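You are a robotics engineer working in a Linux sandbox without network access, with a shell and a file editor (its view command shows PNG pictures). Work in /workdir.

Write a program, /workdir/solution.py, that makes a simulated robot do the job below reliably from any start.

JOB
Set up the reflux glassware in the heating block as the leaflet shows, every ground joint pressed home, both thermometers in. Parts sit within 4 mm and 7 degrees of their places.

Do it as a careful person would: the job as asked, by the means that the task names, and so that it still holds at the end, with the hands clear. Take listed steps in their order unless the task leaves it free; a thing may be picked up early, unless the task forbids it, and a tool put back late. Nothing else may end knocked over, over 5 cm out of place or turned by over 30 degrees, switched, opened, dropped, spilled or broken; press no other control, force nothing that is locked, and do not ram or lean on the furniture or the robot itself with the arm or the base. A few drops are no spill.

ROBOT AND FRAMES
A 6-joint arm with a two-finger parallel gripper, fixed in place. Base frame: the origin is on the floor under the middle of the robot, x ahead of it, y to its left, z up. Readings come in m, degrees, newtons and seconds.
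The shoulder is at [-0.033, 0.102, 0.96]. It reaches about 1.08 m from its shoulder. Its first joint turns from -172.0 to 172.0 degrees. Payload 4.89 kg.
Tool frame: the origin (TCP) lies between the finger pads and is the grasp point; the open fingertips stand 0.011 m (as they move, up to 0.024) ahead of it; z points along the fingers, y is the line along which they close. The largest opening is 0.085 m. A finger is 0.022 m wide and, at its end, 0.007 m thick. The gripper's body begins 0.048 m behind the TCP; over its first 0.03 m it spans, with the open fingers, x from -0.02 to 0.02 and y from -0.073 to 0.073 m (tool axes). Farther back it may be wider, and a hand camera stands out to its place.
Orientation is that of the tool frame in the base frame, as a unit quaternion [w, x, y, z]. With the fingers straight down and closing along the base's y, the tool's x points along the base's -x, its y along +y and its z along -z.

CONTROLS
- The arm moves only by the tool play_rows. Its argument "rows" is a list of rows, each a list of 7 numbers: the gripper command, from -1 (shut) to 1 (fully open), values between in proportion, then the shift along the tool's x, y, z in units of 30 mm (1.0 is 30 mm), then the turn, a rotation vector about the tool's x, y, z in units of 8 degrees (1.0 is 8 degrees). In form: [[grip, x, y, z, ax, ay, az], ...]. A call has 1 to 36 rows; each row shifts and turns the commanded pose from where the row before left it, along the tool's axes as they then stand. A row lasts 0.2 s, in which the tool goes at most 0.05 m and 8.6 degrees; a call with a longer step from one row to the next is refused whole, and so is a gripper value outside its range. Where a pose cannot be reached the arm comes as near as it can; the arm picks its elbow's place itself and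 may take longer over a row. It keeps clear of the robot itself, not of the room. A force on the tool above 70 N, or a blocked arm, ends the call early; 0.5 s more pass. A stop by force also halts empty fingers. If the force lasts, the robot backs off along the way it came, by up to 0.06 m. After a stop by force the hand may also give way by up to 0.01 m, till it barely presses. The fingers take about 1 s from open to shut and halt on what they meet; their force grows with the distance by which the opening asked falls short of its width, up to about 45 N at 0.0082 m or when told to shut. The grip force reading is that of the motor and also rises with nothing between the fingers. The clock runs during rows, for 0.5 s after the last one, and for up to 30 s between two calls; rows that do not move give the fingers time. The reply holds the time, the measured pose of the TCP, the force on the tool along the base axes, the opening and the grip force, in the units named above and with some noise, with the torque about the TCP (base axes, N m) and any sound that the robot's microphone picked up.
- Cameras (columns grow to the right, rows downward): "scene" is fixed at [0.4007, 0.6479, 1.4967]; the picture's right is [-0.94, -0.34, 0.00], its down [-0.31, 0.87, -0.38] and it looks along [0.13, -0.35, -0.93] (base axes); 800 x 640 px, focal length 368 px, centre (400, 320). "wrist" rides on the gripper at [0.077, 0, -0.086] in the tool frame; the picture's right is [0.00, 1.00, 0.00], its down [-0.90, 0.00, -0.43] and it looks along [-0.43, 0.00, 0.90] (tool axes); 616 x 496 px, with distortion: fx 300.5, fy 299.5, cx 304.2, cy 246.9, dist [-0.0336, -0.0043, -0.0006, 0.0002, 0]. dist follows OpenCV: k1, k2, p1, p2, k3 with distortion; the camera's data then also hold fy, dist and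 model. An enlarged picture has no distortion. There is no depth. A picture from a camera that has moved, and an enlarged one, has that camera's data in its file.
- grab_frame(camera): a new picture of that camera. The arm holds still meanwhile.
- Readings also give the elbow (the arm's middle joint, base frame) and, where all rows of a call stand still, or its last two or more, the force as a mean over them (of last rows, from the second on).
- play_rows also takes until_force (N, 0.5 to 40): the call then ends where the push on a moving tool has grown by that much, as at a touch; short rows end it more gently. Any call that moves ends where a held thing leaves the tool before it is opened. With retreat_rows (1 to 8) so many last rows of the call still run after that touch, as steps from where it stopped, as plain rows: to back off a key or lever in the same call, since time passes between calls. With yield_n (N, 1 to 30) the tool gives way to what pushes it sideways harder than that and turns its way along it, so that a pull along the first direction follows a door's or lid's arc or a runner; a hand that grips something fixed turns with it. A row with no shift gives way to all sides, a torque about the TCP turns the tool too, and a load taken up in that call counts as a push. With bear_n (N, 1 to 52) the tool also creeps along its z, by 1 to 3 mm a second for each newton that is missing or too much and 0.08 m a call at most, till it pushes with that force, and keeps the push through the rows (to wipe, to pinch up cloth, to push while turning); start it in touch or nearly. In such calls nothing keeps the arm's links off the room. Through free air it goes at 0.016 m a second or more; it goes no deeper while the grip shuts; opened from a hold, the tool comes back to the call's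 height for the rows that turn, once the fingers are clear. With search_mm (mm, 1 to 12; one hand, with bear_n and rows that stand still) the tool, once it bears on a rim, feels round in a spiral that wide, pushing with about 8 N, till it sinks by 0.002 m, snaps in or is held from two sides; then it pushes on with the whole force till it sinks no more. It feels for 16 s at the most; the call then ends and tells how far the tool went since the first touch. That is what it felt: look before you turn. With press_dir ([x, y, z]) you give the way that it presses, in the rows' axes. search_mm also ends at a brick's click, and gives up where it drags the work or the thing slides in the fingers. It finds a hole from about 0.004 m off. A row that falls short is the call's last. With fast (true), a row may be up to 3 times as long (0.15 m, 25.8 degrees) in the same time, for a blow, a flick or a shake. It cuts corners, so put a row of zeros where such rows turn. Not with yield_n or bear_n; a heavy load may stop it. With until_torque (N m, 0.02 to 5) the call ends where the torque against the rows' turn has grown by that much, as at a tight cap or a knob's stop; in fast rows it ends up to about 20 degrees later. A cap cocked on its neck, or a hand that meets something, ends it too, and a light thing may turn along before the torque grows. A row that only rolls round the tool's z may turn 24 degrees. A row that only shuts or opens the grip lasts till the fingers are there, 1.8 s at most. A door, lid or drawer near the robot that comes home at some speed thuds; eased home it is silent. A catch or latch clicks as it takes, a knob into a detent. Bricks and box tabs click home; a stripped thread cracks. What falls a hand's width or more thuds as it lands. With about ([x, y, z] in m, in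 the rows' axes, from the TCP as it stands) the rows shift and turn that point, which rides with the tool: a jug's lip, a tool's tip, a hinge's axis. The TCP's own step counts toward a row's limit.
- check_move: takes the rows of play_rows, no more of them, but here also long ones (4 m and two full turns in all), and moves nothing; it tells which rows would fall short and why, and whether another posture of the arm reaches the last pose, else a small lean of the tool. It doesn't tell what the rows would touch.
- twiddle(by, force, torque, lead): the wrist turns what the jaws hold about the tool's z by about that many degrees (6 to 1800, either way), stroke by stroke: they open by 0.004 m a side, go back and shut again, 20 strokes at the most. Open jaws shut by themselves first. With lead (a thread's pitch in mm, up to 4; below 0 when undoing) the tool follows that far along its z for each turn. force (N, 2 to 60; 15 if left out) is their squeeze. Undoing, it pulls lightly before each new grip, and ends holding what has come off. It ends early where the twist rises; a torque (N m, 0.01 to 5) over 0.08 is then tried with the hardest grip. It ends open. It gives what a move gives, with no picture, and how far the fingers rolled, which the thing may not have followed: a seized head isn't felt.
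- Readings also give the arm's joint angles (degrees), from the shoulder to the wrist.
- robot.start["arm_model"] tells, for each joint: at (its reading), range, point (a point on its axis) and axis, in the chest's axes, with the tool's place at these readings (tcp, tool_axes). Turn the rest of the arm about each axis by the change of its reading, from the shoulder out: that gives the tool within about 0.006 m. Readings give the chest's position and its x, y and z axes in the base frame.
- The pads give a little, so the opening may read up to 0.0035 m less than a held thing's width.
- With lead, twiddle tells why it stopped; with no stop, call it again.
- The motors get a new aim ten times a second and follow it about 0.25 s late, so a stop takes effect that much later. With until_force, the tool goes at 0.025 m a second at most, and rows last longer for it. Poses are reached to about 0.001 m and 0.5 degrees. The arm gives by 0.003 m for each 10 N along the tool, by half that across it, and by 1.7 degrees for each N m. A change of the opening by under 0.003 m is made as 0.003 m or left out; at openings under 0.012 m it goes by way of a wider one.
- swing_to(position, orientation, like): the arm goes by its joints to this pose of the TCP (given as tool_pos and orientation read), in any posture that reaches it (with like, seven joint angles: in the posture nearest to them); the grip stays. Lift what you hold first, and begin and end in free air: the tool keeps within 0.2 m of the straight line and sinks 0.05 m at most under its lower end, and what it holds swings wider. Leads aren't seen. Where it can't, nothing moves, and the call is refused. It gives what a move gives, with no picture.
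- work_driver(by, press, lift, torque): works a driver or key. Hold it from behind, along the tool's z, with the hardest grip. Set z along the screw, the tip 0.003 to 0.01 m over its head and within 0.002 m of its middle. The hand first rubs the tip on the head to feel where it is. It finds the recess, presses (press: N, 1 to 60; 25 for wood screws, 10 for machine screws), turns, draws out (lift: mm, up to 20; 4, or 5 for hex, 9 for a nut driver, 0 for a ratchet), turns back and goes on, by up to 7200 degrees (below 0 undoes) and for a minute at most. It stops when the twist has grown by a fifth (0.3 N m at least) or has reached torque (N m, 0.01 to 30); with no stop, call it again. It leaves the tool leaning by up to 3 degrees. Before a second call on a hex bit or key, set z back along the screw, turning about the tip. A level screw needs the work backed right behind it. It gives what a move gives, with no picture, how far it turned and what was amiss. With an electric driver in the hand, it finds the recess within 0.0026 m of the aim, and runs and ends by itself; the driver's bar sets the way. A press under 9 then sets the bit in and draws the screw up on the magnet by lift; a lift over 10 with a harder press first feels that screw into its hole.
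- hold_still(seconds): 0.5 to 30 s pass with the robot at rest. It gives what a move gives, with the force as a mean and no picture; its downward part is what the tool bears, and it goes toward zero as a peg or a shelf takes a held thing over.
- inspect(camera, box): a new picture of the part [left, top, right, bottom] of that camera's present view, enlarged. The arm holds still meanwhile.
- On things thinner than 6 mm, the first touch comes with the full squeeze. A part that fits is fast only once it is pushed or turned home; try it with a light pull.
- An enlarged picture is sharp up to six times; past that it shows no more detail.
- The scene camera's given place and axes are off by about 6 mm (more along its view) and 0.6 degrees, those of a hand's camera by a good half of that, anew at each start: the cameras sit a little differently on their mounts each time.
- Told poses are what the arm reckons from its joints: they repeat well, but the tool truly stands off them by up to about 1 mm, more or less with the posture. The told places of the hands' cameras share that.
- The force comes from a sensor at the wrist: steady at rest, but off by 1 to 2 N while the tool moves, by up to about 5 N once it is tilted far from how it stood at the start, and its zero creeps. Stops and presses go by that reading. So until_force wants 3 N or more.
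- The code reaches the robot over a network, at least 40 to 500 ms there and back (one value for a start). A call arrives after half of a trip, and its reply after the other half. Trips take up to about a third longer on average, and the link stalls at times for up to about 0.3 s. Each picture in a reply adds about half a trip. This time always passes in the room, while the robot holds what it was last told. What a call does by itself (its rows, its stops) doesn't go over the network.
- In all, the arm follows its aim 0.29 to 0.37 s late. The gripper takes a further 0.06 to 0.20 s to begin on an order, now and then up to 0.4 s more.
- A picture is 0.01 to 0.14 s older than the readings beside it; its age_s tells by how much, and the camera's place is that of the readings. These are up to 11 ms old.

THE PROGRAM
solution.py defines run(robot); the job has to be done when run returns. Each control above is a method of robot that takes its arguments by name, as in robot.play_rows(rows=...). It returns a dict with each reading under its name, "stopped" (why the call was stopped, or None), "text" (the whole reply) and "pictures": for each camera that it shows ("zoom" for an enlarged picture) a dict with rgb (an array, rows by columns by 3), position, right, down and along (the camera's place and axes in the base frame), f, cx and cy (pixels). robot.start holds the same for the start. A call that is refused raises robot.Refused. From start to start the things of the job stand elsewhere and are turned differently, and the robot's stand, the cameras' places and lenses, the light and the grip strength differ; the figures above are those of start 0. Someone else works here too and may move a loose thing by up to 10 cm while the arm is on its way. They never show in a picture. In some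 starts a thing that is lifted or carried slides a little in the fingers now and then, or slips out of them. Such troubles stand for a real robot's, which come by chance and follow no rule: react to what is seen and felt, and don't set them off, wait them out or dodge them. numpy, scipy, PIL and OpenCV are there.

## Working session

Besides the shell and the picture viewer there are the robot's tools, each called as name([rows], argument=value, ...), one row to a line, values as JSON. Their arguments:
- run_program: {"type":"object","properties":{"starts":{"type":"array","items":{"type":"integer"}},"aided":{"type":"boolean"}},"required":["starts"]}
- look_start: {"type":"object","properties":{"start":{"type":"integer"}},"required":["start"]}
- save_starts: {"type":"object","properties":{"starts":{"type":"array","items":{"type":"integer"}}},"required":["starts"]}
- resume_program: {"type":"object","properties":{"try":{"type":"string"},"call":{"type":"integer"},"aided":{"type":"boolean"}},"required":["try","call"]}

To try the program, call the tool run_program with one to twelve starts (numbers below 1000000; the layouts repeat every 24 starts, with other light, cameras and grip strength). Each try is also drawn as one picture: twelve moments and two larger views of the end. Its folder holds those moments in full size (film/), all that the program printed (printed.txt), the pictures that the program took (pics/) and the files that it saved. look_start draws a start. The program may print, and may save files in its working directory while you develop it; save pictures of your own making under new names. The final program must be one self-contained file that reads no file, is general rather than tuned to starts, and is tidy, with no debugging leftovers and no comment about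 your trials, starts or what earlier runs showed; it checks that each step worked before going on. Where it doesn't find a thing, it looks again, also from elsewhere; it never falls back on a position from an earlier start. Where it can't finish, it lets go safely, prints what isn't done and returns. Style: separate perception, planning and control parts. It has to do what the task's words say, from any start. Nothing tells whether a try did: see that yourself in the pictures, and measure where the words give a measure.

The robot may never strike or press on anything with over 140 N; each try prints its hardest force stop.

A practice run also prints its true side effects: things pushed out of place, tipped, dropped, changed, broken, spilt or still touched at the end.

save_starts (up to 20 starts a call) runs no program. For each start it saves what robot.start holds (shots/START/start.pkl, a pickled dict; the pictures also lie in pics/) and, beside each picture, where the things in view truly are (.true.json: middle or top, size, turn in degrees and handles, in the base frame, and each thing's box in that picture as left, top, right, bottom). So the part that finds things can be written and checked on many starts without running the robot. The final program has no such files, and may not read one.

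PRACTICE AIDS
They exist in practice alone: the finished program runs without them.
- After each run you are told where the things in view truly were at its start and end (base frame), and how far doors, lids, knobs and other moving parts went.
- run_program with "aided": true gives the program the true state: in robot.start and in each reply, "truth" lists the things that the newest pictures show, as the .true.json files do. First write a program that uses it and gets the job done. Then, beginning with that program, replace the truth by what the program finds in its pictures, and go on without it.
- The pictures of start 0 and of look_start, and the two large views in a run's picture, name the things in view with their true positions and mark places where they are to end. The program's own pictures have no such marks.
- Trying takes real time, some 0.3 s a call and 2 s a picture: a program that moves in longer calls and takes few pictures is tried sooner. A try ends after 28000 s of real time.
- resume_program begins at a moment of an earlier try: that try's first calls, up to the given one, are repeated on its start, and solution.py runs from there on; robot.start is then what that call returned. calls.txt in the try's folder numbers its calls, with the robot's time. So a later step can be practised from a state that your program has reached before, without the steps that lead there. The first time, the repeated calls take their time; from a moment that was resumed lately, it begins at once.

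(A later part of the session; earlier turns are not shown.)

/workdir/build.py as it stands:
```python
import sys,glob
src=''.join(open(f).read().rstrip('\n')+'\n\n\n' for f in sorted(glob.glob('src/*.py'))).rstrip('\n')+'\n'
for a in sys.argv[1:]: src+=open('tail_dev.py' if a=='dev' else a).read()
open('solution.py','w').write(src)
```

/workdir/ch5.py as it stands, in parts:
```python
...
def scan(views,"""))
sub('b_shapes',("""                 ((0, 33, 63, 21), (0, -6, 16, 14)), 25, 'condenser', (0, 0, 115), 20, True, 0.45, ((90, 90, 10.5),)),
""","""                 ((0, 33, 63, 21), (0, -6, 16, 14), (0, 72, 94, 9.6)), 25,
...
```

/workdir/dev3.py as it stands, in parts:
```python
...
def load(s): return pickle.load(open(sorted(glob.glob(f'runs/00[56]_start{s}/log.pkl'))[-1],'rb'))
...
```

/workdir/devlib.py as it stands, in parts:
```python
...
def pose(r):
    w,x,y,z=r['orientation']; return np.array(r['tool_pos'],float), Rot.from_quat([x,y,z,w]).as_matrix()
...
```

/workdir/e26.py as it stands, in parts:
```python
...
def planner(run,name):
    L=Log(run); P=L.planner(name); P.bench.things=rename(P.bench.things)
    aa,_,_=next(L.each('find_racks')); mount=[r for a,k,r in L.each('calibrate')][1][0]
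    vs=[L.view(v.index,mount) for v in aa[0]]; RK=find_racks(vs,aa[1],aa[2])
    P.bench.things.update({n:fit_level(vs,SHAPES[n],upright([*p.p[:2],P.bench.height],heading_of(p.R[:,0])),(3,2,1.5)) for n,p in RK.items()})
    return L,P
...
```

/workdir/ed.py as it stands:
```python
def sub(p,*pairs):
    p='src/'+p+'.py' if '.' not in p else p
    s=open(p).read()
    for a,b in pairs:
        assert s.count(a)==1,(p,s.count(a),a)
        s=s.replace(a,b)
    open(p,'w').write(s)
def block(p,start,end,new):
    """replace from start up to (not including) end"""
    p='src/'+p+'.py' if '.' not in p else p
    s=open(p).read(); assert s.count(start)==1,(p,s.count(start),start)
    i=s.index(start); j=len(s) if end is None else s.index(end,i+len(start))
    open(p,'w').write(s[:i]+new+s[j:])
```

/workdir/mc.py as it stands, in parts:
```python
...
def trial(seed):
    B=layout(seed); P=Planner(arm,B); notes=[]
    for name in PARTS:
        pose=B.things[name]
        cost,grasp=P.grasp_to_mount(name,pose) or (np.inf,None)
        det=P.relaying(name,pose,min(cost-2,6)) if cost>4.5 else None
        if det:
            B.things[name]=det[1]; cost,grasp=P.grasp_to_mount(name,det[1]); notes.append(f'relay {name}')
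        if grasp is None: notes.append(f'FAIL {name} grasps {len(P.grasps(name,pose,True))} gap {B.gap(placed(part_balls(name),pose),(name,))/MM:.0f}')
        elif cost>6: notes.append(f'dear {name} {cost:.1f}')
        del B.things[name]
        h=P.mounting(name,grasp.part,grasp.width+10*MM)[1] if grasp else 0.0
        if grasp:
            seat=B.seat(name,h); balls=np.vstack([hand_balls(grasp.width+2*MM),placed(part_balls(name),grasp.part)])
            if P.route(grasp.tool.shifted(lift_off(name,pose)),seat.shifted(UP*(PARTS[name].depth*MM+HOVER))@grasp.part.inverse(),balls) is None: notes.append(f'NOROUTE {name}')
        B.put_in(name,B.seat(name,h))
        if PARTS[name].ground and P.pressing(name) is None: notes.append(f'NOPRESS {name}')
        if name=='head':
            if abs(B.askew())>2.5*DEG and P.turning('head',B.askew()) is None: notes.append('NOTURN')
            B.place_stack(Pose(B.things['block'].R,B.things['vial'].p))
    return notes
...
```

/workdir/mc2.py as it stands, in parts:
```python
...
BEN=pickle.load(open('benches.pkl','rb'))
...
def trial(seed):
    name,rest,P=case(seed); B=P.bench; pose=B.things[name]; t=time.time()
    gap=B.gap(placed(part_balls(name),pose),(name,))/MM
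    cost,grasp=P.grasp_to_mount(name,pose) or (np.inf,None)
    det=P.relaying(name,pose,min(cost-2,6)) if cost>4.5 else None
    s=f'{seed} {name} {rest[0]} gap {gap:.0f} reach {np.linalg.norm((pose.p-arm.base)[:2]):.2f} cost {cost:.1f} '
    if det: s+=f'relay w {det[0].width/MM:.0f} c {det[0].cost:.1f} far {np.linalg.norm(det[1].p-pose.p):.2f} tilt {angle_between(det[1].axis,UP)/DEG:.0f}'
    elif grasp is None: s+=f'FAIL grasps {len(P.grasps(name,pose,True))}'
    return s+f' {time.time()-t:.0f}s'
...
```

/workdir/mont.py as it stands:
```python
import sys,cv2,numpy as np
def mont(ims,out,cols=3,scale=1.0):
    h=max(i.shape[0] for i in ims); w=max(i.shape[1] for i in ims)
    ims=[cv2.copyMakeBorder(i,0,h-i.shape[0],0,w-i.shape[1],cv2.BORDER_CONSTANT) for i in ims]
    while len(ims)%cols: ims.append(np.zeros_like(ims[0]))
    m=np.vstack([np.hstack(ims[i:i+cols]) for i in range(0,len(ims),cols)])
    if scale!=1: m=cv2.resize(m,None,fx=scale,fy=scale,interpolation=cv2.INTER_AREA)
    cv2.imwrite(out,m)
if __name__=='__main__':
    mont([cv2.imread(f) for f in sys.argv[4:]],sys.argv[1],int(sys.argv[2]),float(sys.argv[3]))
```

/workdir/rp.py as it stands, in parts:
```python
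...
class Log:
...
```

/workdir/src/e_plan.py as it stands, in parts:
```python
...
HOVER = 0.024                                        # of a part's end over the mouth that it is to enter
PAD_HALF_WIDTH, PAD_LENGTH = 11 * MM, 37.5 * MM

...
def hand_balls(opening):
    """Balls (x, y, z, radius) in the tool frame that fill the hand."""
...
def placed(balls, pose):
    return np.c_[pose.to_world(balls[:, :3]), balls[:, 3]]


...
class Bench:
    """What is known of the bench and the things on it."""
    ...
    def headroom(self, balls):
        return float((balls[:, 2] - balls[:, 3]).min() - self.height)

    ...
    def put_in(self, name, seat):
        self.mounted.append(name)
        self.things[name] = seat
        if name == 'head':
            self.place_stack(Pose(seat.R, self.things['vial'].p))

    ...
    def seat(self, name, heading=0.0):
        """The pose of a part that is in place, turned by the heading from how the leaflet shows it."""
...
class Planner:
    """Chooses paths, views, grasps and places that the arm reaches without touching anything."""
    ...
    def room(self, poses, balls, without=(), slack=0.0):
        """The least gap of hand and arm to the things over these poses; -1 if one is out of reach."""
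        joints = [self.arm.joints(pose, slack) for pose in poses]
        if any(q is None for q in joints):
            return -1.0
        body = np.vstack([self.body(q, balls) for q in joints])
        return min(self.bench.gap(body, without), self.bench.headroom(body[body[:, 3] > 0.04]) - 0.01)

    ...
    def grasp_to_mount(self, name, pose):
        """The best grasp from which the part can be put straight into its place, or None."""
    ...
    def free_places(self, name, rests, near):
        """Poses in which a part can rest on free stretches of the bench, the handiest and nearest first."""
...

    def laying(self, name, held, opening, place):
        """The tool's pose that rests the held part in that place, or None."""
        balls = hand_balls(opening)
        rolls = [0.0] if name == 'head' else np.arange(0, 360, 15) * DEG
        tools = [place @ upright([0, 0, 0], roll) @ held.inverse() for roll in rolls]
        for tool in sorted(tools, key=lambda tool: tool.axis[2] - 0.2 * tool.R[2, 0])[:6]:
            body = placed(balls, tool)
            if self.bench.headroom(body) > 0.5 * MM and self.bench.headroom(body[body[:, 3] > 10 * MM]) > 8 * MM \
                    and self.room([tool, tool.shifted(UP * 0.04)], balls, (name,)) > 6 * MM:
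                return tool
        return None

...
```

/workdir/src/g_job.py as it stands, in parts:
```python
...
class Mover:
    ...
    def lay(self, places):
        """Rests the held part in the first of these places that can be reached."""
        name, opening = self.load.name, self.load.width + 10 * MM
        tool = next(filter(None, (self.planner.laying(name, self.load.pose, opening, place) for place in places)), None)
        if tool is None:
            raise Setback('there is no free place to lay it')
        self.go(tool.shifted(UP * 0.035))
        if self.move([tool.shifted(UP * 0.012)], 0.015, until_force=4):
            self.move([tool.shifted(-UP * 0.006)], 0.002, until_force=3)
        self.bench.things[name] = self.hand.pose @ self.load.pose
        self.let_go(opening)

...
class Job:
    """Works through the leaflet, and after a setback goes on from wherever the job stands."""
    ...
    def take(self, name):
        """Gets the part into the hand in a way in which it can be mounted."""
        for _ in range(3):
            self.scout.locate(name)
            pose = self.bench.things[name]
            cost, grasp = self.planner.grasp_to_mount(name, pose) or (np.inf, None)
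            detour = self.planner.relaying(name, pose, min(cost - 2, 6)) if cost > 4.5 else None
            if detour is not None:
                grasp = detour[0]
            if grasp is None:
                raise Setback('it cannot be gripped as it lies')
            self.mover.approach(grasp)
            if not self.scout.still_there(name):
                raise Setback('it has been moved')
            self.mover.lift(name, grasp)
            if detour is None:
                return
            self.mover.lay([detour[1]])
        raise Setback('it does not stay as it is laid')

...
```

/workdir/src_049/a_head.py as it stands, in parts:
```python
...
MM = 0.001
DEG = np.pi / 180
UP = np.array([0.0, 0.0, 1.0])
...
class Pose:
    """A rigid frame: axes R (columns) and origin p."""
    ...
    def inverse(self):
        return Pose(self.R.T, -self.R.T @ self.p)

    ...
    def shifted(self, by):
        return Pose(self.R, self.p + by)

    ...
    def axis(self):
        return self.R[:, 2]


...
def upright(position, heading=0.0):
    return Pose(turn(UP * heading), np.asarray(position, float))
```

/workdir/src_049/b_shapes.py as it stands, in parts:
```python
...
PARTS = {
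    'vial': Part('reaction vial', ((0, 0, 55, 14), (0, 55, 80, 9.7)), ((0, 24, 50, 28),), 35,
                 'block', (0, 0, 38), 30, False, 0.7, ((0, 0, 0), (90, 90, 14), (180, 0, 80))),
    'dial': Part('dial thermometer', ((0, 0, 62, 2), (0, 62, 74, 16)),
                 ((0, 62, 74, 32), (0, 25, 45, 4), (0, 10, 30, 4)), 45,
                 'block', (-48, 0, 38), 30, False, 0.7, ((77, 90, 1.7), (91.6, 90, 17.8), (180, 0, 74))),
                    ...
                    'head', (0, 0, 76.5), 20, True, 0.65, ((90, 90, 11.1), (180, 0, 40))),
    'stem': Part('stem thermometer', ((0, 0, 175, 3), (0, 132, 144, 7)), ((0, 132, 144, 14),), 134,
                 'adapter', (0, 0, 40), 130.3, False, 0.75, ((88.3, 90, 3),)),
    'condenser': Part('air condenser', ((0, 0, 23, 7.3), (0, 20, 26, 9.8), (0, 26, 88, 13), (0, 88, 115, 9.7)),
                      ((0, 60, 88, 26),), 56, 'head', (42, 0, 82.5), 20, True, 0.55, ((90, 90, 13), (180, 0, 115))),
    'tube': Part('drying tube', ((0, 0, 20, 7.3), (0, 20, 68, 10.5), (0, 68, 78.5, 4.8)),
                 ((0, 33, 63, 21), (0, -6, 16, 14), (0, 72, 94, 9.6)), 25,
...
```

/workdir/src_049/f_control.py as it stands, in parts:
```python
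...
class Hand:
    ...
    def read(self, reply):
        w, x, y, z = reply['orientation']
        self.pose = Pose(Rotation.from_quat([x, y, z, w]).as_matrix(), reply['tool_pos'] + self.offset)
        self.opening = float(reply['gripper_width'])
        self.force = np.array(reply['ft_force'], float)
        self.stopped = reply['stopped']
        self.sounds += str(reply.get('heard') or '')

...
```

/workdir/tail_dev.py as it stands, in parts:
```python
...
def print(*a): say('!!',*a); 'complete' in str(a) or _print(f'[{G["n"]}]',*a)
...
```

```bash
cd /workdir; cat > ch11.py <<'EOF'
from ed import *
sub('b_shapes',
("""((0, 0, 175, 3), (0, 132, 144, 7)), ((0, 132, 144, 14),), 134,
                 'adapter',""","""((0, 0, 175, 3), (0, 132, 144, 7)),
                 ((0, 132, 144, 14), (0, 80, 110, 6), (0, 45, 75, 6)), 134,
                 'adapter',"""),
("""                      ((0, 60, 88, 26),), 56, 'head', (42, 0, 82.5), 20, True, 0.55, ((90, 90, 13), (180, 0, 115))),
""","""                      ((0, 60, 88, 26), (0, 30, 56, 26), (0, 96, 118, 19), (0, 0, 23, 19.6)), 56,
                      'head', (42, 0, 82.5), 20, True, 0.55, ((90, 90, 13), (180, 0, 115))),
"""))
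block('e_plan',"    def laying(self",None,'''    def laying(self, name, held, opening, place, fall=0.0):
        """The tool's pose that rests the held part in that place, or at most the fall above it; or None."""
        balls = hand_balls(opening)
        rolls = [0.0] if name == 'head' else np.arange(0, 360, 15) * DEG
        tools = [place @ upright([0, 0, 0], roll) @ held.inverse() for roll in rolls]
        for tool in sorted(tools, key=lambda tool: tool.axis[2] - 0.2 * tool.R[2, 0])[:6]:
            body = placed(balls, tool)
            lack = max(0.5 * MM - self.bench.headroom(body), 8 * MM - self.bench.headroom(body[body[:, 3] > 10 * MM]))
            tool = tool.shifted(UP * max(lack, 0.0))
            if lack < fall and self.room([tool, tool.shifted(UP * 0.04)], balls, (name,)) > 6 * MM:
                return tool
        return None

    def relaying(self, name, pose, limit):
        """A grasp and a new place for a part, from which mounting it costs under the limit; or None."""
        grasps = self.grasps(name, pose, any_hold=True)
        for fall, place in product(FALLS, self.free_places(name, PARTS[name].rests, pose.p)):
            grasp = next((grasp for grasp in grasps if self.laying(name, grasp.part, grasp.opening, place, fall)), None)
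            if grasp is not None and (self.grasp_to_mount(name, place) or [np.inf])[0] < limit:
                return grasp, place
        return None
''')
sub('e_plan',("""PAD_HALF_WIDTH, PAD""","""FALLS = (0.0, 6 * MM)                                # of a part that is laid down: none if the fingers allow it
PAD_HALF_WIDTH, PAD"""))
sub('g_job',("""        tool = next(filter(None, (self.planner.laying(name, self.load.pose, opening, place) for place in places)), None)
""","""        tool = next(filter(None, (self.planner.laying(name, self.load.pose, opening, place, fall)
                                  for fall, place in product(FALLS, places))), None)
"""))
EOF
python ch11.py
cat > mc3.py <<'EOF'
exec(open('mc2.py').read().split("if __name__")[0])
for seed in sys.argv[1:]: print(trial(int(seed)),flush=True)
EOF
(timeout 560 python mc3.py 9 23 37 51 65 93 12 26 40 68 96 11 95 > mc0.txt &  timeout 560 python mc3.py 123 137 2 16 30 44 72 100 103 5 19 > mc1.txt; wait); cat mc0.txt mc1.txt
```

```text
9 adapter 180 gap 18 reach 0.83 cost inf relay w 14 c 7.5 far 0.48 tilt 90 14s
23 adapter 180 gap 25 reach 0.58 cost inf FAIL grasps 199 41s
37 adapter 180 gap 18 reach 0.68 cost inf relay w 14 c 7.1 far 0.32 tilt 90 23s
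51 adapter 180 gap 71 reach 0.88 cost inf relay w 22 c 4.8 far 0.37 tilt 90 18s
65 adapter 180 gap 45 reach 0.77 cost inf relay w 22 c 4.8 far 0.35 tilt 90 20s
93 adapter 180 gap 17 reach 0.98 cost inf relay w 22 c 2.2 far 0.31 tilt 90 4s
12 condenser 180 gap 30 reach 0.68 cost inf relay w 26 c 3.0 far 0.29 tilt 90 37s
26 condenser 180 gap 52 reach 0.75 cost inf relay w 26 c 3.0 far 0.26 tilt 90 32s
40 condenser 180 gap 38 reach 0.71 cost inf relay w 26 c 3.0 far 0.33 tilt 90 33s
68 condenser 180 gap 6 reach 0.79 cost inf relay w 26 c 4.6 far 0.20 tilt 90 29s
96 condenser 180 gap 2 reach 0.64 cost inf relay w 26 c 4.0 far 0.25 tilt 90 26s
11 condenser 90 gap 4 reach 0.81 cost inf relay w 26 c 2.5 far 0.35 tilt 90 6s
95 condenser 90 gap 15 reach 0.84 cost inf relay w 20 c 8.0 far 0.50 tilt 90 10s
123 condenser 90 gap 4 reach 0.90 cost inf relay w 26 c 3.8 far 0.23 tilt 90 5s
137 condenser 90 gap 1 reach 0.61 cost inf relay w 19 c 5.0 far 0.18 tilt 90 7s
2 vial 180 gap 97 reach 0.64 cost inf relay w 28 c 4.0 far 0.17 tilt 90 26s
16 vial 180 gap 39 reach 0.94 cost inf relay w 28 c 4.0 far 0.42 tilt 90 8s
30 vial 180 gap 28 reach 0.70 cost inf relay w 28 c 4.0 far 0.45 tilt 90 25s
44 vial 180 gap 98 reach 0.76 cost inf relay w 28 c 3.0 far 0.07 tilt 90 24s
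72 vial 180 gap 16 reach 0.77 cost inf relay w 28 c 4.1 far 0.16 tilt 90 22s
100 vial 180 gap 14 reach 0.76 cost inf relay w 28 c 5.3 far 0.30 tilt 90 13s
103 dial 180 gap 38 reach 0.90 cost inf relay w 4 c 6.7 far 0.79 tilt 92 29s
5 dial 180 gap 16 reach 0.89 cost inf relay w 4 c 9.2 far 0.25 tilt 92 10s
19 dial 180 gap 17 reach 0.83 cost inf relay w 4 c 9.4 far 0.12 tilt 92 18s
```

```bash
cd /workdir; cat > ch12.py <<'EOF'
from ed import *
block('e_plan',"    def relaying(self",None,'''    def relaying(self, name, pose, limit):
        """A grasp and a new place for a part, from which mounting it costs under the limit; or None."""
        grasps, best = self.grasps(name, pose, any_hold=True), None
        for fall, place in product(FALLS, self.free_places(name, PARTS[name].rests, pose.p)):
            grasp = next((grasp for grasp in grasps if self.laying(name, grasp.part, grasp.opening, place, fall)), None)
            cost = (grasp and self.grasp_to_mount(name, place) or [np.inf])[0]
            if cost < limit:
                limit, best = cost, (grasp, place)
                if cost < 6:
                    break
        return best
''')
sub('g_job',("min(cost - 2, 6)","cost - 2"))
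EOF
python ch12.py; sed -i 's/min(cost-2,6)/cost-2/' mc2.py
grep -n "" runs/051_start255/verbose.txt | sed -n '25,75p' | cut -c1-200; python - <<'EOF'
import pickle
s=pickle.load(open('shots/3/start.pkl','rb')); print(s['arm_model']['point'][0], s['chest position'])
EOF
```

```text
25:[ 84 p37 ]    find_in_seat vial 0.97 proud 0.1  0.1s
26:[ 84 p37 ] == dial offset [0.78, -0.85, 0.05] lens [0.01, -0.09, 0.25] clock 229 cpu 85 rss 366
27:[ 86 p38 ]    find_on_bench dial 0.85 0.69 0.42 0.38  0.5s
28:[ 88 p39 ]    refine dial 0.80  0.2s
29:[ 88 p39 ]    refine dial 0.58  0.1s
30:[ 88 p39 ]    grasp_to_mount dial None 0.2s
31:[ 88 p39 ]    grasp_to_mount dial cost 1.5 lean 32 open 14 1.7s
32:[ 88 p39 ]    relaying dial cost 5.9 to [267.  750.3 741.1] 3.1s
33:[ 91 p40 ]    still_there dial True 1.06 0.2s
34:[ 93 p40 ]    close_on [ 0.1 -0.4  0.1] w 4.0 F [ 0.6 -0.1  0.9] 0.0s
35:[ 95 p40 ] !!    heard thud
36:[ 95 p40 ] !!    STOPPED stopped in row 18: the held thing left the tool; the commanded pose is now the m
37:[ 96 p40 ] !! Setback with the dial thermometer: it slipped out of the fingers.
38:[101 p42 ]    find_stack lean [-0.6  0.1] yaw -0.0 vial  0.1s
39:[101 p42 ] == dial offset [0.79, -0.86, 0.02] lens [0.0, -0.08, 0.22] clock 275 cpu 94 rss 373
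40:[103 p43 ]    unknown_spots 1 0.1s
41:[107 p45 ]    find_on_bench dial 1.18 0.45 0.43 0.31  1.6s
42:[109 p46 ]    find_on_bench dial 1.27 0.40 0.33 0.23  0.6s
43:[111 p47 ]    refine dial 1.12  0.2s
44:[111 p47 ]    grasp_to_mount dial None 2.5s
45:[111 p47 ]    grasp_to_mount dial cost 1.0 lean 40 open 14 2.4s
46:[111 p47 ]    relaying dial cost 2.1 to [227.3 737.  757.2] 8.5s
47:[114 p48 ]    still_there dial True 1.07 0.1s
48:[115 p48 ]    move touch(5)  F [-0.4  0.   1.4] w 46.4 0.0s
49:[116 p48 ] !! Setback with the dial thermometer: the fingers met something on their way in.
50:[121 p50 ]    find_stack lean [-0.6  0.2] yaw -0.0 vial  0.1s
51:[121 p50 ] == dial offset [0.8, -0.85, -0.01] lens [-0.01, -0.07, 0.17] clock 333 cpu 115 rss 388
52:[123 p51 ]    find_on_bench dial 1.28 0.46 0.29 0.21  0.6s
53:[125 p52 ]    refine dial 1.16  0.2s
54:[125 p52 ]    grasp_to_mount dial None 2.2s
55:[125 p52 ]    relaying dial None 8.5s
56:[125 p52 ] !! Setback with the dial thermometer: it cannot be gripped as it lies.
57:[147 p63 ]    find_block_and_leaflet ['leaflet', 'block'] 11.9s
58:[154 p66 ]    calibrate [ 0.7 -0.6 -3.8] [-0.1  0.  -0.2] z 0.7391  0.94 0.88 0.94 0.7s
59:[154 p66 ]    find_racks {'short rack': array([483.7, 712.8, 739.1]), 'long rack': array([770.6, 279.9, 739.1])} 8.2s
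60:[158 p68 ]    find_in_rack condenser 1.39 0.3s
61:[158 p68 ]    find_in_rack stem 0.94 0.3s
62:[171 p74 ]    calibrate [ 1.3 -0.1 -4.4] [-0.1 -0.2 -0.1] z 0.7398  0.87 0.95 0.88 0.92 0.90 0.91 1.3s
63:[171 p74 ]    find_in_rack condenser 1.39 0.3s
64:[171 p74 ]    find_in_rack stem 0.92 0.3s
65:[171 p74 ]    unknown_spots 7 0.2s
66:[185 p81 ]    find_on_bench dial 1.30 0.48 0.48 0.48  7.9s
67:[185 p81 ]    find_on_bench head 0.96 0.56 0.48 0.43  12.0s
68:[185 p81 ]    find_on_bench adapter 1.00 0.53 0.41  1.1s
69:[185 p81 ]    find_on_bench tube 0.88 0.78 0.52 0.39  4.5s
70:[189 p83 ]    find_stack lean [-0.2  0.2] yaw -0.0 vial  0.2s
71:[189 p83 ] == dial offset [0.78, -0.88, -0.02] lens [-0.0, -0.08, 0.16] clock 560 cpu 202 rss 478
72:[191 p84 ]    find_on_bench dial 1.32 0.46 0.25 0.24  0.6s
73:[193 p85 ]    refine dial 1.29  0.2s
74:[193 p85 ]    grasp_to_mount dial None 2.6s
75:[193 p85 ]    relaying dial None 10.4s
[0.06, 0.0, 0.0] [0.0001, 0.0, 0.9597]
```

```bash
cd /workdir; cat > reg.py <<'EOF'
exec(open('mc2.py').read().split("if __name__")[0])
for lay in map(int,sys.argv[1:]):
    if lay not in BEN: continue
    th,fr=BEN[lay]; B=Bench(Pose(*fr),{k:Pose(*v) for k,v in th.items()}); P=Planner(arm,B); s=f'{lay}: '
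    for name in PARTS:
        pose=B.things[name]; t=time.time()
        cost,grasp=P.grasp_to_mount(name,pose) or (np.inf,None)
        det=P.relaying(name,pose,cost-2) if cost>4.5 else None
        s+=f'{name} {cost:.1f}'
        if det:
            B.things[name]=det[1]; cost,grasp=P.grasp_to_mount(name,det[1]); s+=f' [relay w {det[0].width/MM:.0f} c {det[0].cost:.1f} far {np.linalg.norm(det[1].p-pose.p):.2f} -> {cost:.1f} {time.time()-t:.0f}s]'
        s+=', '
        del B.things[name]; B.put_in(name,B.seat(name))
    print(s,flush=True)
EOF
(timeout 560 python reg.py 0 1 2 3 4 5 6 7 8 9 > mc0.txt &  timeout 560 python reg.py 10 11 12 13 14 15 16 17 20 22 > mc1.txt; wait); cat mc0.txt mc1.txt
```

```text
0: vial 0.0, dial 3.3, head 0.3, adapter 1.0, stem 0.0, condenser 0.0, tube 0.7, 
1: vial 0.0, dial 2.1, head inf [relay w 19 c 3.0 far 0.09 -> 2.0 6s], adapter 1.6, stem 0.5, condenser 0.4, tube 3.0, 
2: vial 0.0, dial inf [relay w 32 c 0.4 far 0.19 -> 1.1 6s], head 1.0, adapter 0.4, stem 0.0, condenser 0.3, tube 0.2, 
3: vial 0.0, dial 0.0, head 0.8, adapter 0.1, stem 0.5, condenser 0.2, tube 0.3, 
4: vial 0.0, dial 4.3, head 2.4, adapter 4.0, stem 0.0, condenser 0.9, tube 0.8, 
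5: vial 0.0, dial 7.6 [relay w 32 c 1.8 far 0.24 -> 0.9 11s], head 1.1, adapter 0.0, stem 0.2, condenser 0.0, tube 2.8, 
6: vial 0.0, dial 10.1 [relay w 32 c 1.9 far 0.22 -> 2.0 4s], head 7.1 [relay w 19 c 0.7 far 0.36 -> 1.8 7s], adapter 5.3 [relay w 22 c 0.0 far 0.28 -> 1.0 6s], stem 0.0, condenser 0.0, tube 2.1, 
7: vial 0.0, dial 0.0, head 1.0, adapter 0.6, stem 0.8, condenser 0.8, tube 0.5, 
8: vial 0.0, dial 6.1 [relay w 32 c 0.1 far 0.06 -> 1.1 6s], head 1.1, adapter 2.1, stem 0.0, condenser 0.3, tube 0.0, 
9: vial 0.5, dial 10.0 [relay w 32 c 0.2 far 0.20 -> 0.9 11s], head 1.8, adapter 4.6 [relay w 22 c 0.1 far 0.43 -> 1.0 6s], stem 0.0, condenser 0.0, tube 1.1, 
10: vial 0.2, dial 0.3, head 4.8 [relay w 19 c 0.2 far 0.01 -> 2.0 7s], adapter 3.7, stem 0.1, condenser 0.0, tube 2.1, 
11: vial 0.7, dial 0.5, head 0.6, adapter 1.5, stem 1.2, condenser 0.0, tube 2.1, 
12: vial 0.0, dial 5.8 [relay w 32 c 0.0 far 0.03 -> 1.0 9s], head 5.1 [relay w 19 c 0.3 far 0.13 -> 2.0 7s], adapter 1.3, stem 0.0, condenser 0.0, tube 2.4, 
13: vial 0.4, dial 7.1 [relay w 32 c 0.2 far 0.17 -> 0.9 7s], head 0.8, adapter 4.9 [relay w 22 c 0.0 far 0.20 -> 1.0 7s], stem 0.8, condenser 0.0, tube 1.8, 
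14: vial 0.0, dial 5.6 [relay w 32 c 0.0 far 0.06 -> 0.9 10s], head 9.4 [relay w 19 c 0.4 far 0.21 -> 1.8 5s], adapter 1.5, stem 0.0, condenser 0.0, tube 0.5, 
15: vial 0.0, dial inf [relay w 4 c 6.1 far 0.12 -> 1.6 5s], head 12.0 [relay w 20 c 5.0 far 0.36 -> 1.9 7s], adapter 2.1, stem 0.0, condenser 0.0, tube 0.0, 
16: vial 0.0, dial 4.4, head 2.6, adapter 0.4, stem 0.0, condenser 0.0, tube 1.8, 
17: vial 0.3, dial 0.3, head 0.8, adapter 0.0, stem 0.1, condenser 0.0, tube 2.1, 
20: vial 0.0, dial 9.6 [relay w 32 c 3.5 far 0.26 -> 0.9 17s], head 0.9, adapter 3.0, stem 0.8, condenser 0.9, tube 0.0, 
22: vial 0.0, dial 5.0 [relay w 32 c 0.0 far 0.07 -> 1.8 8s], head 1.3, adapter 6.2 [relay w 22 c 3.4 far 0.13 -> 0.9 6s], stem 0.0, condenser 0.0, tube inf [relay w 10 c 6.5 far 0.19 -> 1.0 5s], 
```

```bash
cd /workdir; cat > mkresume.py <<'EOF'
exec(open('rp.py').read())
run,name,done=sys.argv[1],sys.argv[2],sys.argv[3].split(',')
P=Log(run).planner(name); B=P.bench
th={k:(v.R.tolist(),v.p.tolist()) for k,v in B.things.items() if k in done+['block']}
open('resume.py','w').write(f'''
# ---------------- resume tail (development only)
_ji2=Job.__init__
def _jinit2(s,r):
    start=dict(r.start); start['pictures']=r.r.grab_frame(camera='wrist')['pictures']; start['arm_model']={{'point':[[0.06,0,0]]}}
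    start['chest position']=[0,0,0.96]; r.start=start
    _ji2(s,r)
    s.bench.things.update({{k:Pose(np.array(R),np.array(p)) for k,(R,p) in {th}.items()}}); s.bench.mounted+={done}
    s.hand.command=-1.0
Job.__init__=_jinit2
''')
EOF
python mkresume.py 051_start255 dial vial; python build.py dev resume.py; sed -n 94,99p runs/051_start255/calls.txt | cut -c1-200
```

```text
94 258.5 s play_rows
95 263.6 s play_rows
96 265.3 s play_rows
97 268.6 s play_rows
98 270.8 s play_rows
99 270.9 s inspect
```

resume_program(try="051_start255", call=98)

```text
start 255: the program ran to its end; ended at 1053 s after 328 calls; force stops 0; side effects: none; picture: runs/053_start255/film.png
truly, at the start (base frame, m): heating block middle [0.695, 0.513, 0.759], turned 170.0 degrees; reaction vial middle [0.621, 0.428, 0.78], turned -142.0 degrees; stem thermometer middle [0.779, 0.261, 0.831], turned -60.0 degrees; dial thermometer middle [0.847, 0.204, 0.75], turned 170.0 degrees; two-necked head middle [0.622, 0.596, 0.749], turned 37.0 degrees; thermometer adapter middle [0.529, 0.56, 0.751], turned 148.0 degrees; air condenser middle [0.432, 0.734, 0.811], turned -22.0 degrees; drying tube middle [0.406, 0.566, 0.75], turned 117.0 degrees; glassware stand middle [0.483, 0.714, 0.757], turned -22.0 degrees
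truly, at the end (base frame, m): heating block middle [0.695, 0.511, 0.759], turned 171.0 degrees; reaction vial middle [0.694, 0.512, 0.788], turned -117.0 degrees; stem thermometer middle [0.693, 0.512, 0.862], turned 89.0 degrees; dial thermometer middle [0.743, 0.503, 0.785], turned 166.0 degrees; two-necked head middle [0.672, 0.515, 0.849], turned 172.0 degrees; thermometer adapter middle [0.692, 0.512, 0.885], turned -142.0 degrees; air condenser middle [0.649, 0.517, 0.927], turned 158.0 degrees; drying tube middle [0.647, 0.517, 1.004], turned -99.0 degrees
[175] Setback with the thermometer adapter: it has been moved.
[327] snaps 4 END mounted 7 clock 1053 cpu 189 rss 516
```

```bash
cd /workdir; cp -r src src_053; python build.py dev; awk 'length>120{print FILENAME": "FNR}' src/*.py
```

```text
(no output)
```

run_program(starts=[258,259,260,261,262,263])

```text
start 258: the program ran to its end; ended at 878 s after 321 calls; force stops 0; side effects: none; picture: runs/054_start258/film.png
truly, at the start (base frame, m): heating block middle [0.675, 0.586, 0.759], turned 131.0 degrees; reaction vial middle [0.588, 0.698, 0.78], turned 113.0 degrees; stem thermometer middle [0.799, 0.34, 0.831], turned -69.0 degrees; dial thermometer middle [0.598, 0.358, 0.75], turned -6.0 degrees; two-necked head middle [0.703, 0.277, 0.749], turned -43.0 degrees; thermometer adapter middle [0.303, 0.574, 0.751], turned 42.0 degrees; air condenser middle [0.423, 0.723, 0.811], turned -33.0 degrees; drying tube middle [0.302, 0.72, 0.75], turned 132.0 degrees
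truly, at the end (base frame, m): heating block middle [0.675, 0.586, 0.759], turned 131.0 degrees; reaction vial middle [0.675, 0.587, 0.788], turned 175.0 degrees; stem thermometer middle [0.673, 0.588, 0.862], turned -138.0 degrees; dial thermometer middle [0.707, 0.549, 0.785], turned -149.0 degrees; two-necked head middle [0.66, 0.603, 0.849], turned 131.0 degrees; thermometer adapter middle [0.673, 0.588, 0.885], turned -138.0 degrees; air condenser middle [0.644, 0.62, 0.927], turned -142.0 degrees; drying tube middle [0.643, 0.622, 1.004], turned -138.0 degrees
[321] snaps 4 END mounted 7 clock 877 cpu 196 rss 512

start 259: the program ran to its end; ended at 838 s after 328 calls; force stops 0; side effects: none; picture: runs/054_start259/film.png
truly, at the start (base frame, m): heating block middle [0.706, 0.527, 0.759], turned -90.0 degrees; reaction vial middle [0.58, 0.577, 0.78], turned 152.0 degrees; stem thermometer middle [0.894, 0.357, 0.831], turned -60.0 degrees; dial thermometer middle [0.743, 0.291, 0.757], turned -167.0 degrees; two-necked head middle [0.502, 0.414, 0.749], turned 39.0 degrees; thermometer adapter middle [0.541, 0.709, 0.751], turned -89.0 degrees; air condenser middle [0.408, 0.574, 0.811], turned -40.0 degrees; drying tube middle [0.576, 0.469, 0.75], turned 20.0 degrees; glassware stand middle [0.45, 0.539, 0.757], turned -40.0 degrees
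truly, at the end (base frame, m): heating block middle [0.706, 0.527, 0.759], turned -90.0 degrees; reaction vial middle [0.706, 0.527, 0.788], turned 143.0 degrees; stem thermometer middle [0.705, 0.524, 0.862], turned -132.0 degrees; dial thermometer middle [0.708, 0.577, 0.785], turned 59.0 degrees; two-necked head middle [0.705, 0.503, 0.849], turned -90.0 degrees; thermometer adapter middle [0.704, 0.523, 0.885], turned -170.0 degrees; air condenser middle [0.704, 0.48, 0.927], turned -131.0 degrees; drying tube middle [0.703, 0.477, 1.004], turned -175.0 degrees
[328] snaps 4 END mounted 7 clock 837 cpu 206 rss 495

start 260: the program ran to its end; ended at 859 s after 351 calls; force stops 0; side effects: none; picture: runs/054_start260/film.png
truly, at the start (base frame, m): heating block middle [0.618, 0.649, 0.759], turned 70.0 degrees; reaction vial middle [0.517, 0.444, 0.78], turned 110.0 degrees; stem thermometer middle [0.798, 0.383, 0.831], turned -48.0 degrees; dial thermometer middle [0.819, 0.433, 0.767], turned -107.0 degrees; two-necked head middle [0.629, 0.373, 0.749], turned -180.0 degrees; thermometer adapter middle [0.499, 0.866, 0.751], turned 51.0 degrees; air condenser middle [0.405, 0.841, 0.811], turned -50.0 degrees; drying tube middle [0.368, 0.738, 0.75], turned -154.0 degrees
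truly, at the end (base frame, m): heating block middle [0.618, 0.649, 0.759], turned 70.0 degrees; reaction vial middle [0.618, 0.649, 0.788], turned -151.0 degrees; stem thermometer middle [0.619, 0.651, 0.862], turned 10.0 degrees; dial thermometer middle [0.602, 0.602, 0.785], turned 41.0 degrees; two-necked head middle [0.626, 0.67, 0.849], turned 71.0 degrees; thermometer adapter middle [0.62, 0.651, 0.885], turned -179.0 degrees; air condenser middle [0.635, 0.692, 0.927], turned -56.0 degrees; drying tube middle [0.636, 0.694, 1.004], turned -175.0 degrees
[351] snaps 4 END mounted 7 clock 859 cpu 201 rss 504

start 261: the program ran to its end; ended at 720 s after 311 calls; force stops 0; side effects: none; picture: runs/054_start261/film.png
truly, at the start (base frame, m): heating block middle [0.461, 0.586, 0.759], turned 145.0 degrees; reaction vial middle [0.35, 0.848, 0.78], turned -3.0 degrees; stem thermometer middle [0.765, 0.408, 0.831], turned -62.0 degrees; dial thermometer middle [0.659, 0.453, 0.75], turned -140.0 degrees; two-necked head middle [0.685, 0.542, 0.749], turned -139.0 degrees; thermometer adapter middle [0.559, 0.529, 0.751], turned -117.0 degrees; air condenser middle [0.452, 0.822, 0.811], turned -51.0 degrees; drying tube middle [0.28, 0.713, 0.75], turned 138.0 degrees
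truly, at the end (base frame, m): heating block middle [0.461, 0.586, 0.759], turned 145.0 degrees; reaction vial middle [0.461, 0.587, 0.788], turned -109.0 degrees; stem thermometer middle [0.459, 0.588, 0.862], turned 78.0 degrees; dial thermometer middle [0.5, 0.56, 0.785], turned -154.0 degrees; two-necked head middle [0.442, 0.6, 0.849], turned 145.0 degrees; thermometer adapter middle [0.458, 0.589, 0.885], turned -125.0 degrees; air condenser middle [0.423, 0.614, 0.927], turned -162.0 degrees; drying tube middle [0.42, 0.615, 1.004], turned -125.0 degrees
[311] snaps 4 END mounted 7 clock 720 cpu 188 rss 497

start 262: the program ran to its end; ended at 907 s after 366 calls; force stops 0; side effects: none; picture: runs/054_start262/film.png
truly, at the start (base frame, m): heating block middle [0.734, 0.435, 0.759], turned -126.0 degrees; reaction vial middle [0.617, 0.354, 0.78], turned -61.0 degrees; stem thermometer middle [0.873, 0.213, 0.831], turned -46.0 degrees; dial thermometer middle [0.649, 0.264, 0.757], turned 95.0 degrees; two-necked head middle [0.802, 0.166, 0.749], turned 46.0 degrees; thermometer adapter middle [0.51, 0.55, 0.751], turned 110.0 degrees; air condenser middle [0.554, 0.582, 0.811], turned -24.0 degrees; drying tube middle [0.583, 0.518, 0.75], turned -38.0 degrees
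truly, at the end (base frame, m): heating block middle [0.734, 0.435, 0.759], turned -126.0 degrees; reaction vial middle [0.734, 0.434, 0.788], turned 10.0 degrees; stem thermometer middle [0.733, 0.433, 0.862], turned -171.0 degrees; dial thermometer middle [0.76, 0.474, 0.785], turned 26.0 degrees; two-necked head middle [0.721, 0.415, 0.849], turned -124.0 degrees; thermometer adapter middle [0.732, 0.432, 0.885], turned -167.0 degrees; air condenser middle [0.708, 0.396, 0.927], turned -144.0 degrees; drying tube middle [0.707, 0.395, 1.004], turned 105.0 degrees
[180] Setback with the thermometer adapter: it has been moved.
[366] snaps 4 END mounted 7 clock 906 cpu 231 rss 519

start 263: the program ran to its end; ended at 736 s after 299 calls; force stops 0; side effects: none; picture: runs/054_start263/film.png
truly, at the start (base frame, m): heating block middle [0.541, 0.31, 0.759], turned -72.0 degrees; reaction vial middle [0.33, 0.695, 0.78], turned -167.0 degrees; stem thermometer middle [0.89, 0.263, 0.831], turned -30.0 degrees; dial thermometer middle [0.713, 0.219, 0.75], turned -93.0 degrees; two-necked head middle [0.8, 0.364, 0.749], turned -98.0 degrees; thermometer adapter middle [0.671, 0.433, 0.751], turned -98.0 degrees; air condenser middle [0.472, 0.689, 0.811], turned -28.0 degrees; drying tube middle [0.563, 0.443, 0.75], turned -103.0 degrees
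truly, at the end (base frame, m): heating block middle [0.541, 0.31, 0.759], turned -72.0 degrees; reaction vial middle [0.541, 0.31, 0.788], turned 144.0 degrees; stem thermometer middle [0.542, 0.307, 0.862], turned -90.0 degrees; dial thermometer middle [0.525, 0.355, 0.785], turned -7.0 degrees; two-necked head middle [0.548, 0.287, 0.849], turned -74.0 degrees; thermometer adapter middle [0.543, 0.306, 0.885], turned 68.0 degrees; air condenser middle [0.555, 0.264, 0.927], turned -102.0 degrees; drying tube middle [0.556, 0.262, 1.004], turned 78.0 degrees
[299] snaps 4 END mounted 7 clock 736 cpu 148 rss 509
```

View /workdir/runs/054_start259/film.png

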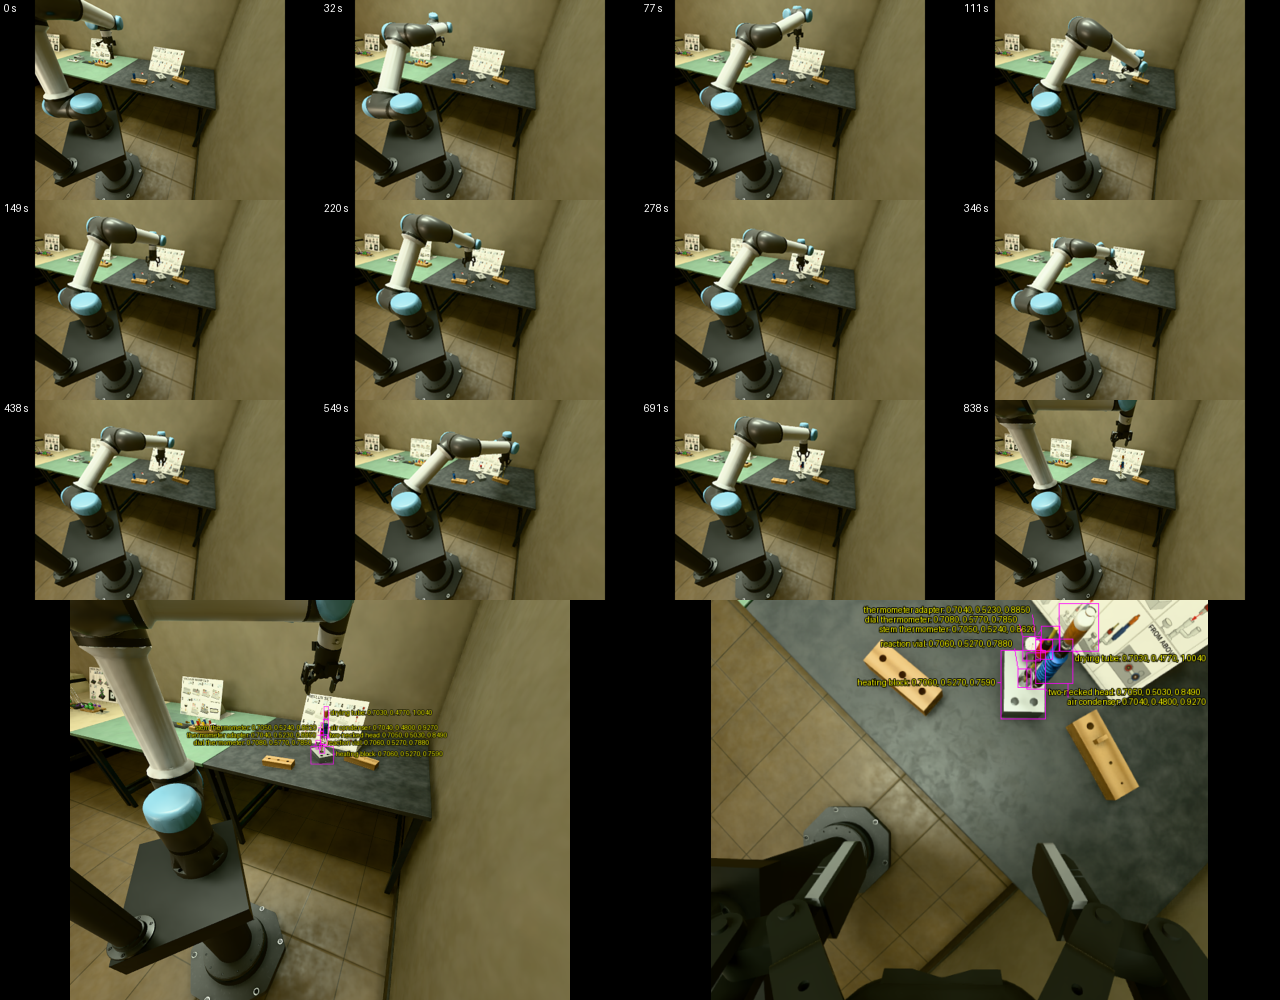

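```bash
cd /workdir; cat src/c_vision.py; for d in runs/054*; do echo $d; grep -E "relaying|touch\(|press_from|turn_stack" $d/verbose.txt | cut -c1-110 | awk '{printf "%s\n",$0}' | grep -E "relaying|press_from|turn_stack" ; done
```

```text
# ======================================================================================
# Perception
# ======================================================================================

class View:
    """An undistorted picture with the place of its camera."""

    def __init__(self, picture, mount, fingers):
        """fingers: balls (x, y, z, radius) in the camera's frame that block its sight."""
        self.rgb = picture['rgb']
        self.f = float(picture['f'])
        self.middle = np.array([picture['cx'], picture['cy']]) - 0.5
        self.size = np.array(self.rgb.shape[1::-1])
        u, _, vt = np.linalg.svd(np.c_[picture['right'], picture['down'], picture['along']])
        self.told = Pose(u @ vt, np.array(picture['position'], float))
        self.camera = self.told @ mount
        self.fingers = fingers[fingers[:, 2] > 2 * fingers[:, 3]]
        self.heeded = self.unblocked = self._beside_fingers(1 * MM)

    def _beside_fingers(self, margin):
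        mask = np.ones(self.rgb.shape[:2], np.float32)
        for x, y, z, r in self.fingers:
            column, row = self.middle + self.f * np.array([x, y]) / z
            cv2.circle(mask, (int(column), int(row)), int(self.f * (r + margin) / z), 0, -1)
        return mask

    def project(self, points):
        v = self.camera.to_local(points)
        return self.middle + self.f * v[..., :2] / np.maximum(v[..., 2:], 1e-3)

    def holds(self, pixels, margin=3):
        return ((pixels > margin) & (pixels < self.size - 1 - margin)).all(-1)

    def shows(self, pixels):
        """Which pixels lie in the picture and beside the fingers."""
        column, row = np.clip(pixels, 0, self.size - 1).astype(int).T
        return self.holds(pixels) & (self.unblocked[row, column] > 0)

    def scale(self, point):
        """Pixels per metre at that point."""
        return self.f / max(self.camera.to_local(point)[2], 0.02)

    def scale_at(self, height):
        """Pixels per metre where the middle of the picture meets that height."""
        sight = self.camera.R @ [*((self.size / 2 - self.middle) / self.f), 1]
        return self.f * abs(sight[2]) / (self.camera.p[2] - height)

    def contour(self, shape, pose, step):
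        """World points of the shape's visible edges, their pixels and their normals in the picture."""
        points, tangents = shape.contour(pose.to_local(self.camera.p), step)
        points = pose.to_world(points)
        pixels = self.project(points)
        along = unit(self.project(points + 1e-4 * tangents @ pose.R.T) - pixels)
        return points, pixels, np.c_[along[:, 1], -along[:, 0]]

    @lru_cache(maxsize=12)
    def blurred(self, sigma):
        return cv2.GaussianBlur(np.sqrt(self.rgb.astype(np.float32) + 8), (0, 0), sigma)

    @lru_cache(maxsize=16)
    def grain(self):
        """Per pixel, the direction of fine edges as a doubled angle; 1 long where one is clear."""
        fine = self.blurred(blur_step(0.7)) - self.blurred(blur_step(2.8))
        gx = cv2.Sobel(fine, cv2.CV_32F, 1, 0)
        gy = cv2.Sobel(fine, cv2.CV_32F, 0, 1)
        xx, yy, xy = (cv2.GaussianBlur(t.sum(2), (0, 0), 1.0) for t in (gx * gx, gy * gy, gx * gy))
        noise = np.float32(4 * np.percentile(xx + yy, 40) + 1e-3)
        return np.dstack([xx - yy, 2 * xy]) / (xx + yy + noise)[..., None]

    @lru_cache(maxsize=16)
    def tint(self):
        """Per pixel, red against blue and green against both, as logarithms."""
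        r, g, b = np.moveaxis(2 * np.log(self.blurred(2.0)), 2, 0)
        return np.dstack([r - b, g - (r + b) / 2])

    def blind_to(self, hulls):
        """From now on, searches pass over what lies in front of or behind these sets of points."""
        self.heeded = self._beside_fingers(6 * MM)
        for points in hulls:
            depth = self.camera.to_local(points)[:, 2] - 0.03
            ahead, behind = depth > 0, depth <= 0
            share = (depth[ahead][:, None] / (depth[ahead][:, None] - depth[behind]))[..., None]
            cut = points[ahead][:, None] * (1 - share) + points[behind] * share
            if ahead.any():
                corners = np.clip(self.project(np.r_[points[ahead], cut.reshape(-1, 3)]), -30000, 30000)
                cv2.fillConvexPoly(self.heeded, cv2.convexHull(corners.astype(np.int32)), 0)
        self.field.cache_clear()

    @lru_cache(maxsize=16)
    def field(self, sigma, signed):
        """What searches match: the grain, or if signed the way to the brighter side; then what is heeded."""
        if signed:
            slope = np.dstack(np.gradient(np.log(self.blurred(sigma).sum(2)))[::-1]) * sigma
            values = slope / (np.linalg.norm(slope, axis=2, keepdims=True) + 0.04) * self.heeded[..., None]
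        else:
            values = cv2.GaussianBlur(self.grain() * self.heeded[..., None], (0, 0), sigma)
        return np.dstack([values, self.heeded]).astype(np.float32)


def blur_step(sigma):
    """The nearest of a few degrees of blur (px), so that blurred pictures can be used again."""
    return 2 ** (round(2 * np.log2(max(sigma, 0.7))) / 2)


def sample(image, pixels):
    """Image values at a (rows, columns, 2) array of pixels; 0 outside."""
    return cv2.remap(image, np.asarray(pixels, np.float32), None, cv2.INTER_LINEAR)


def doubled(normals):
    return np.c_[normals[:, 0] ** 2 - normals[:, 1] ** 2, 2 * normals[:, 0] * normals[:, 1]]


def nearest_edges(view, pixels, normals, reach):
    """For each contour pixel, the offset along its normal to the likeliest edge, and a weight."""
    image = view.blurred(blur_step(reach / 6))
    step = max(0.5, reach / 10)
    offsets = np.arange(-round(reach / step) - 2, round(reach / step) + 3) * step
    line = pixels[:, None] + offsets[None, :, None] * normals[:, None]
    beside = (normals[:, ::-1] * [-1, 1])[:, None] * max(1.5, reach / 5)
    profile = sum(sample(image, line + k * beside) for k in (-1, 0, 1))
    slope = np.linalg.norm(profile[:, 2:] - profile[:, :-2], axis=2)
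    offsets, line = offsets[1:-1], line[:, 1:-1]
    agrees = np.clip((sample(view.grain(), line) * doubled(normals)[:, None]).sum(2), 0, 1)
    peak = (slope[:, 1:-1] >= slope[:, :-2]) & (slope[:, 1:-1] > slope[:, 2:])
    merit = np.sqrt(slope) * agrees * np.exp(-(offsets / reach) ** 2)
    best = np.argmax(merit[:, 1:-1] * peak, 1) + 1
    rows = np.arange(len(best))
    a, b, c = slope[rows, best - 1], slope[rows, best], slope[rows, best + 1]
    offset = offsets[best] + step * np.clip((a - c) / (2 * (a - 2 * b + c) - 1e-6), -0.5, 0.5)
    return offset, agrees[rows, best] * peak[rows, best - 1] * view.holds(pixels, reach + 3)


def edge_equations(view, shape, pose, reach, step):
    """Contour points, the way each moves its edge (px per m), the edge's offset (px) and a weight."""
    points, pixels, normals = view.contour(shape, pose, step)
    inside = view.shows(pixels)
    if not inside.any():
        return np.zeros((0, 3)), np.zeros((0, 3)), np.zeros(0), np.zeros(0)
    points, pixels, normals = points[inside], pixels[inside], normals[inside]
    reach = max(reach * view.scale(points.mean(0)), 1.5)
    offset, weight = nearest_edges(view, pixels, normals, reach)
    v = view.camera.to_local(points)
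    way = np.c_[normals, -(normals * v[:, :2]).sum(1) / v[:, 2]] * (view.f / v[:, 2:])
    spread = reach / 2.5
    return points, way @ view.camera.R.T, offset, weight / (1 + (offset / spread) ** 2) / spread ** 2


def fit(views, shape, pose, freedom, axes=np.eye(3), pivot=None, reaches=(2.5, 1.8, 1.2, 0.8, 0.6, 0.5, 0.5)):
    """Moves the pose till the shape's edges lie on those of the pictures.

    freedom: how far the pose may be off, as three shifts along and three turns about the axes.
    """
    freedom = np.maximum(np.asarray(freedom, float), 1e-7)
    pivot = np.zeros(3) if pivot is None else pivot
    moved = np.zeros(6)
    for reach in np.repeat(reaches, 2):
        about = pose.to_world(pivot)
        normal, pull = np.diag(1 / freedom ** 2), -moved / freedom ** 2
        for view in views:
            points, way, offset, weight = edge_equations(view, shape, pose, reach * MM, 1.5 * MM)
            rows = np.c_[way @ axes, np.cross(points - about, way) @ axes]
            normal += rows.T @ (rows * weight[:, None])
            pull += rows.T @ (offset * weight)
        step = np.linalg.solve(normal, pull)
        pose = pose.turned(axes @ step[3:], about).shifted(axes @ step[:3])
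        moved += step
    return pose


def support(views, shape, pose):
    """The share of the shape's edges that the pictures show where they should be."""
    values = []
    for view in views:
        _, pixels, normals = view.contour(shape, pose, 1.5 * MM)
        inside = view.shows(pixels)
        if inside.any():
            values.append((sample(view.grain(), pixels[None, inside])[0] * doubled(normals[inside])).sum(1))
    return float(np.concatenate(values).mean()) if values else 0.0


def sweep(views, shape, poses, shifts, tolerance, step=4 * MM, signed=False, fewest=0):
    """Edge support of every pose at every shift: an array of poses by shifts.

    signed: only outlines count that are brighter inside than outside.
    fewest: so many edge points count in any case, so that no pose gains by hiding faint ones.
    """
    scores = np.zeros((len(poses), len(shifts)), np.float32)
    counts = np.zeros_like(scores)
    whole = np.ones((len(poses), 1), np.float32)
    for view in views:
        values = view.field(blur_step(tolerance * view.scale(poses[0].p)), signed)
        moves = (shifts @ view.camera.R).astype(np.float32)
        for i, pose in enumerate(poses):
            points, _, normals = view.contour(shape, pose, step)
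            if not len(points):
                continue
            v = view.camera.to_local(points).astype(np.float32)
            zoom = np.float32(view.f) / np.maximum(v[:, 2] + moves[:, 2:], np.float32(1e-3))
            seen = cv2.remap(values, (v[:, 0] + moves[:, :1]) * zoom + np.float32(view.middle[0]),
                             (v[:, 1] + moves[:, 1:2]) * zoom + np.float32(view.middle[1]), cv2.INTER_NEAREST)
            wanted = (normals if signed else doubled(normals)).astype(np.float32)
            scores[i] += seen[..., 0] @ wanted[:, 0] + seen[..., 1] @ wanted[:, 1]
            counts[i] += seen[..., 2].sum(1)
            whole[i] = max(whole[i], len(points))
    return scores / np.maximum(counts, np.maximum(0.85 * whole, fewest))
runs/054_start258
[160 p62 ]    press_from_above head 0.6s
[201 p76 ]    press_from_above adapter 0.4s
runs/054_start259
[170 p66 ]    turn_stack 53.5 True 0.6s
[273 p98 ]    turn_stack -2.6 True 2.1s
runs/054_start260
[ 91 p40 ]    relaying dial cost 3.6 to [822.6 197.1 741.7] 11.8s
[168 p61 ]    press_from_above head 0.5s
[182 p65 ]    turn_stack -5.7 True 0.6s
[283 p97 ]    press_from_above condenser 0.4s
[297 p101]    turn_stack -4.5 True 1.2s
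runs/054_start261
[166 p64 ]    turn_stack 4.8 True 0.8s
runs/054_start262
[ 90 p40 ]    relaying dial cost 0.0 to [680.7 271.9 741.8] 4.4s
[168 p61 ]    turn_stack 19.5 True 0.5s
[177 p65 ]    relaying adapter cost 2.2 to [416.8 656.8 751.2] 2.9s
[291 p102]    press_from_above condenser 0.6s
[302 p108]    relaying tube cost 6.5 to [426.  673.7 750.6] 4.8s
runs/054_start263
[151 p57 ]    turn_stack 50.6 True 1.0s
```

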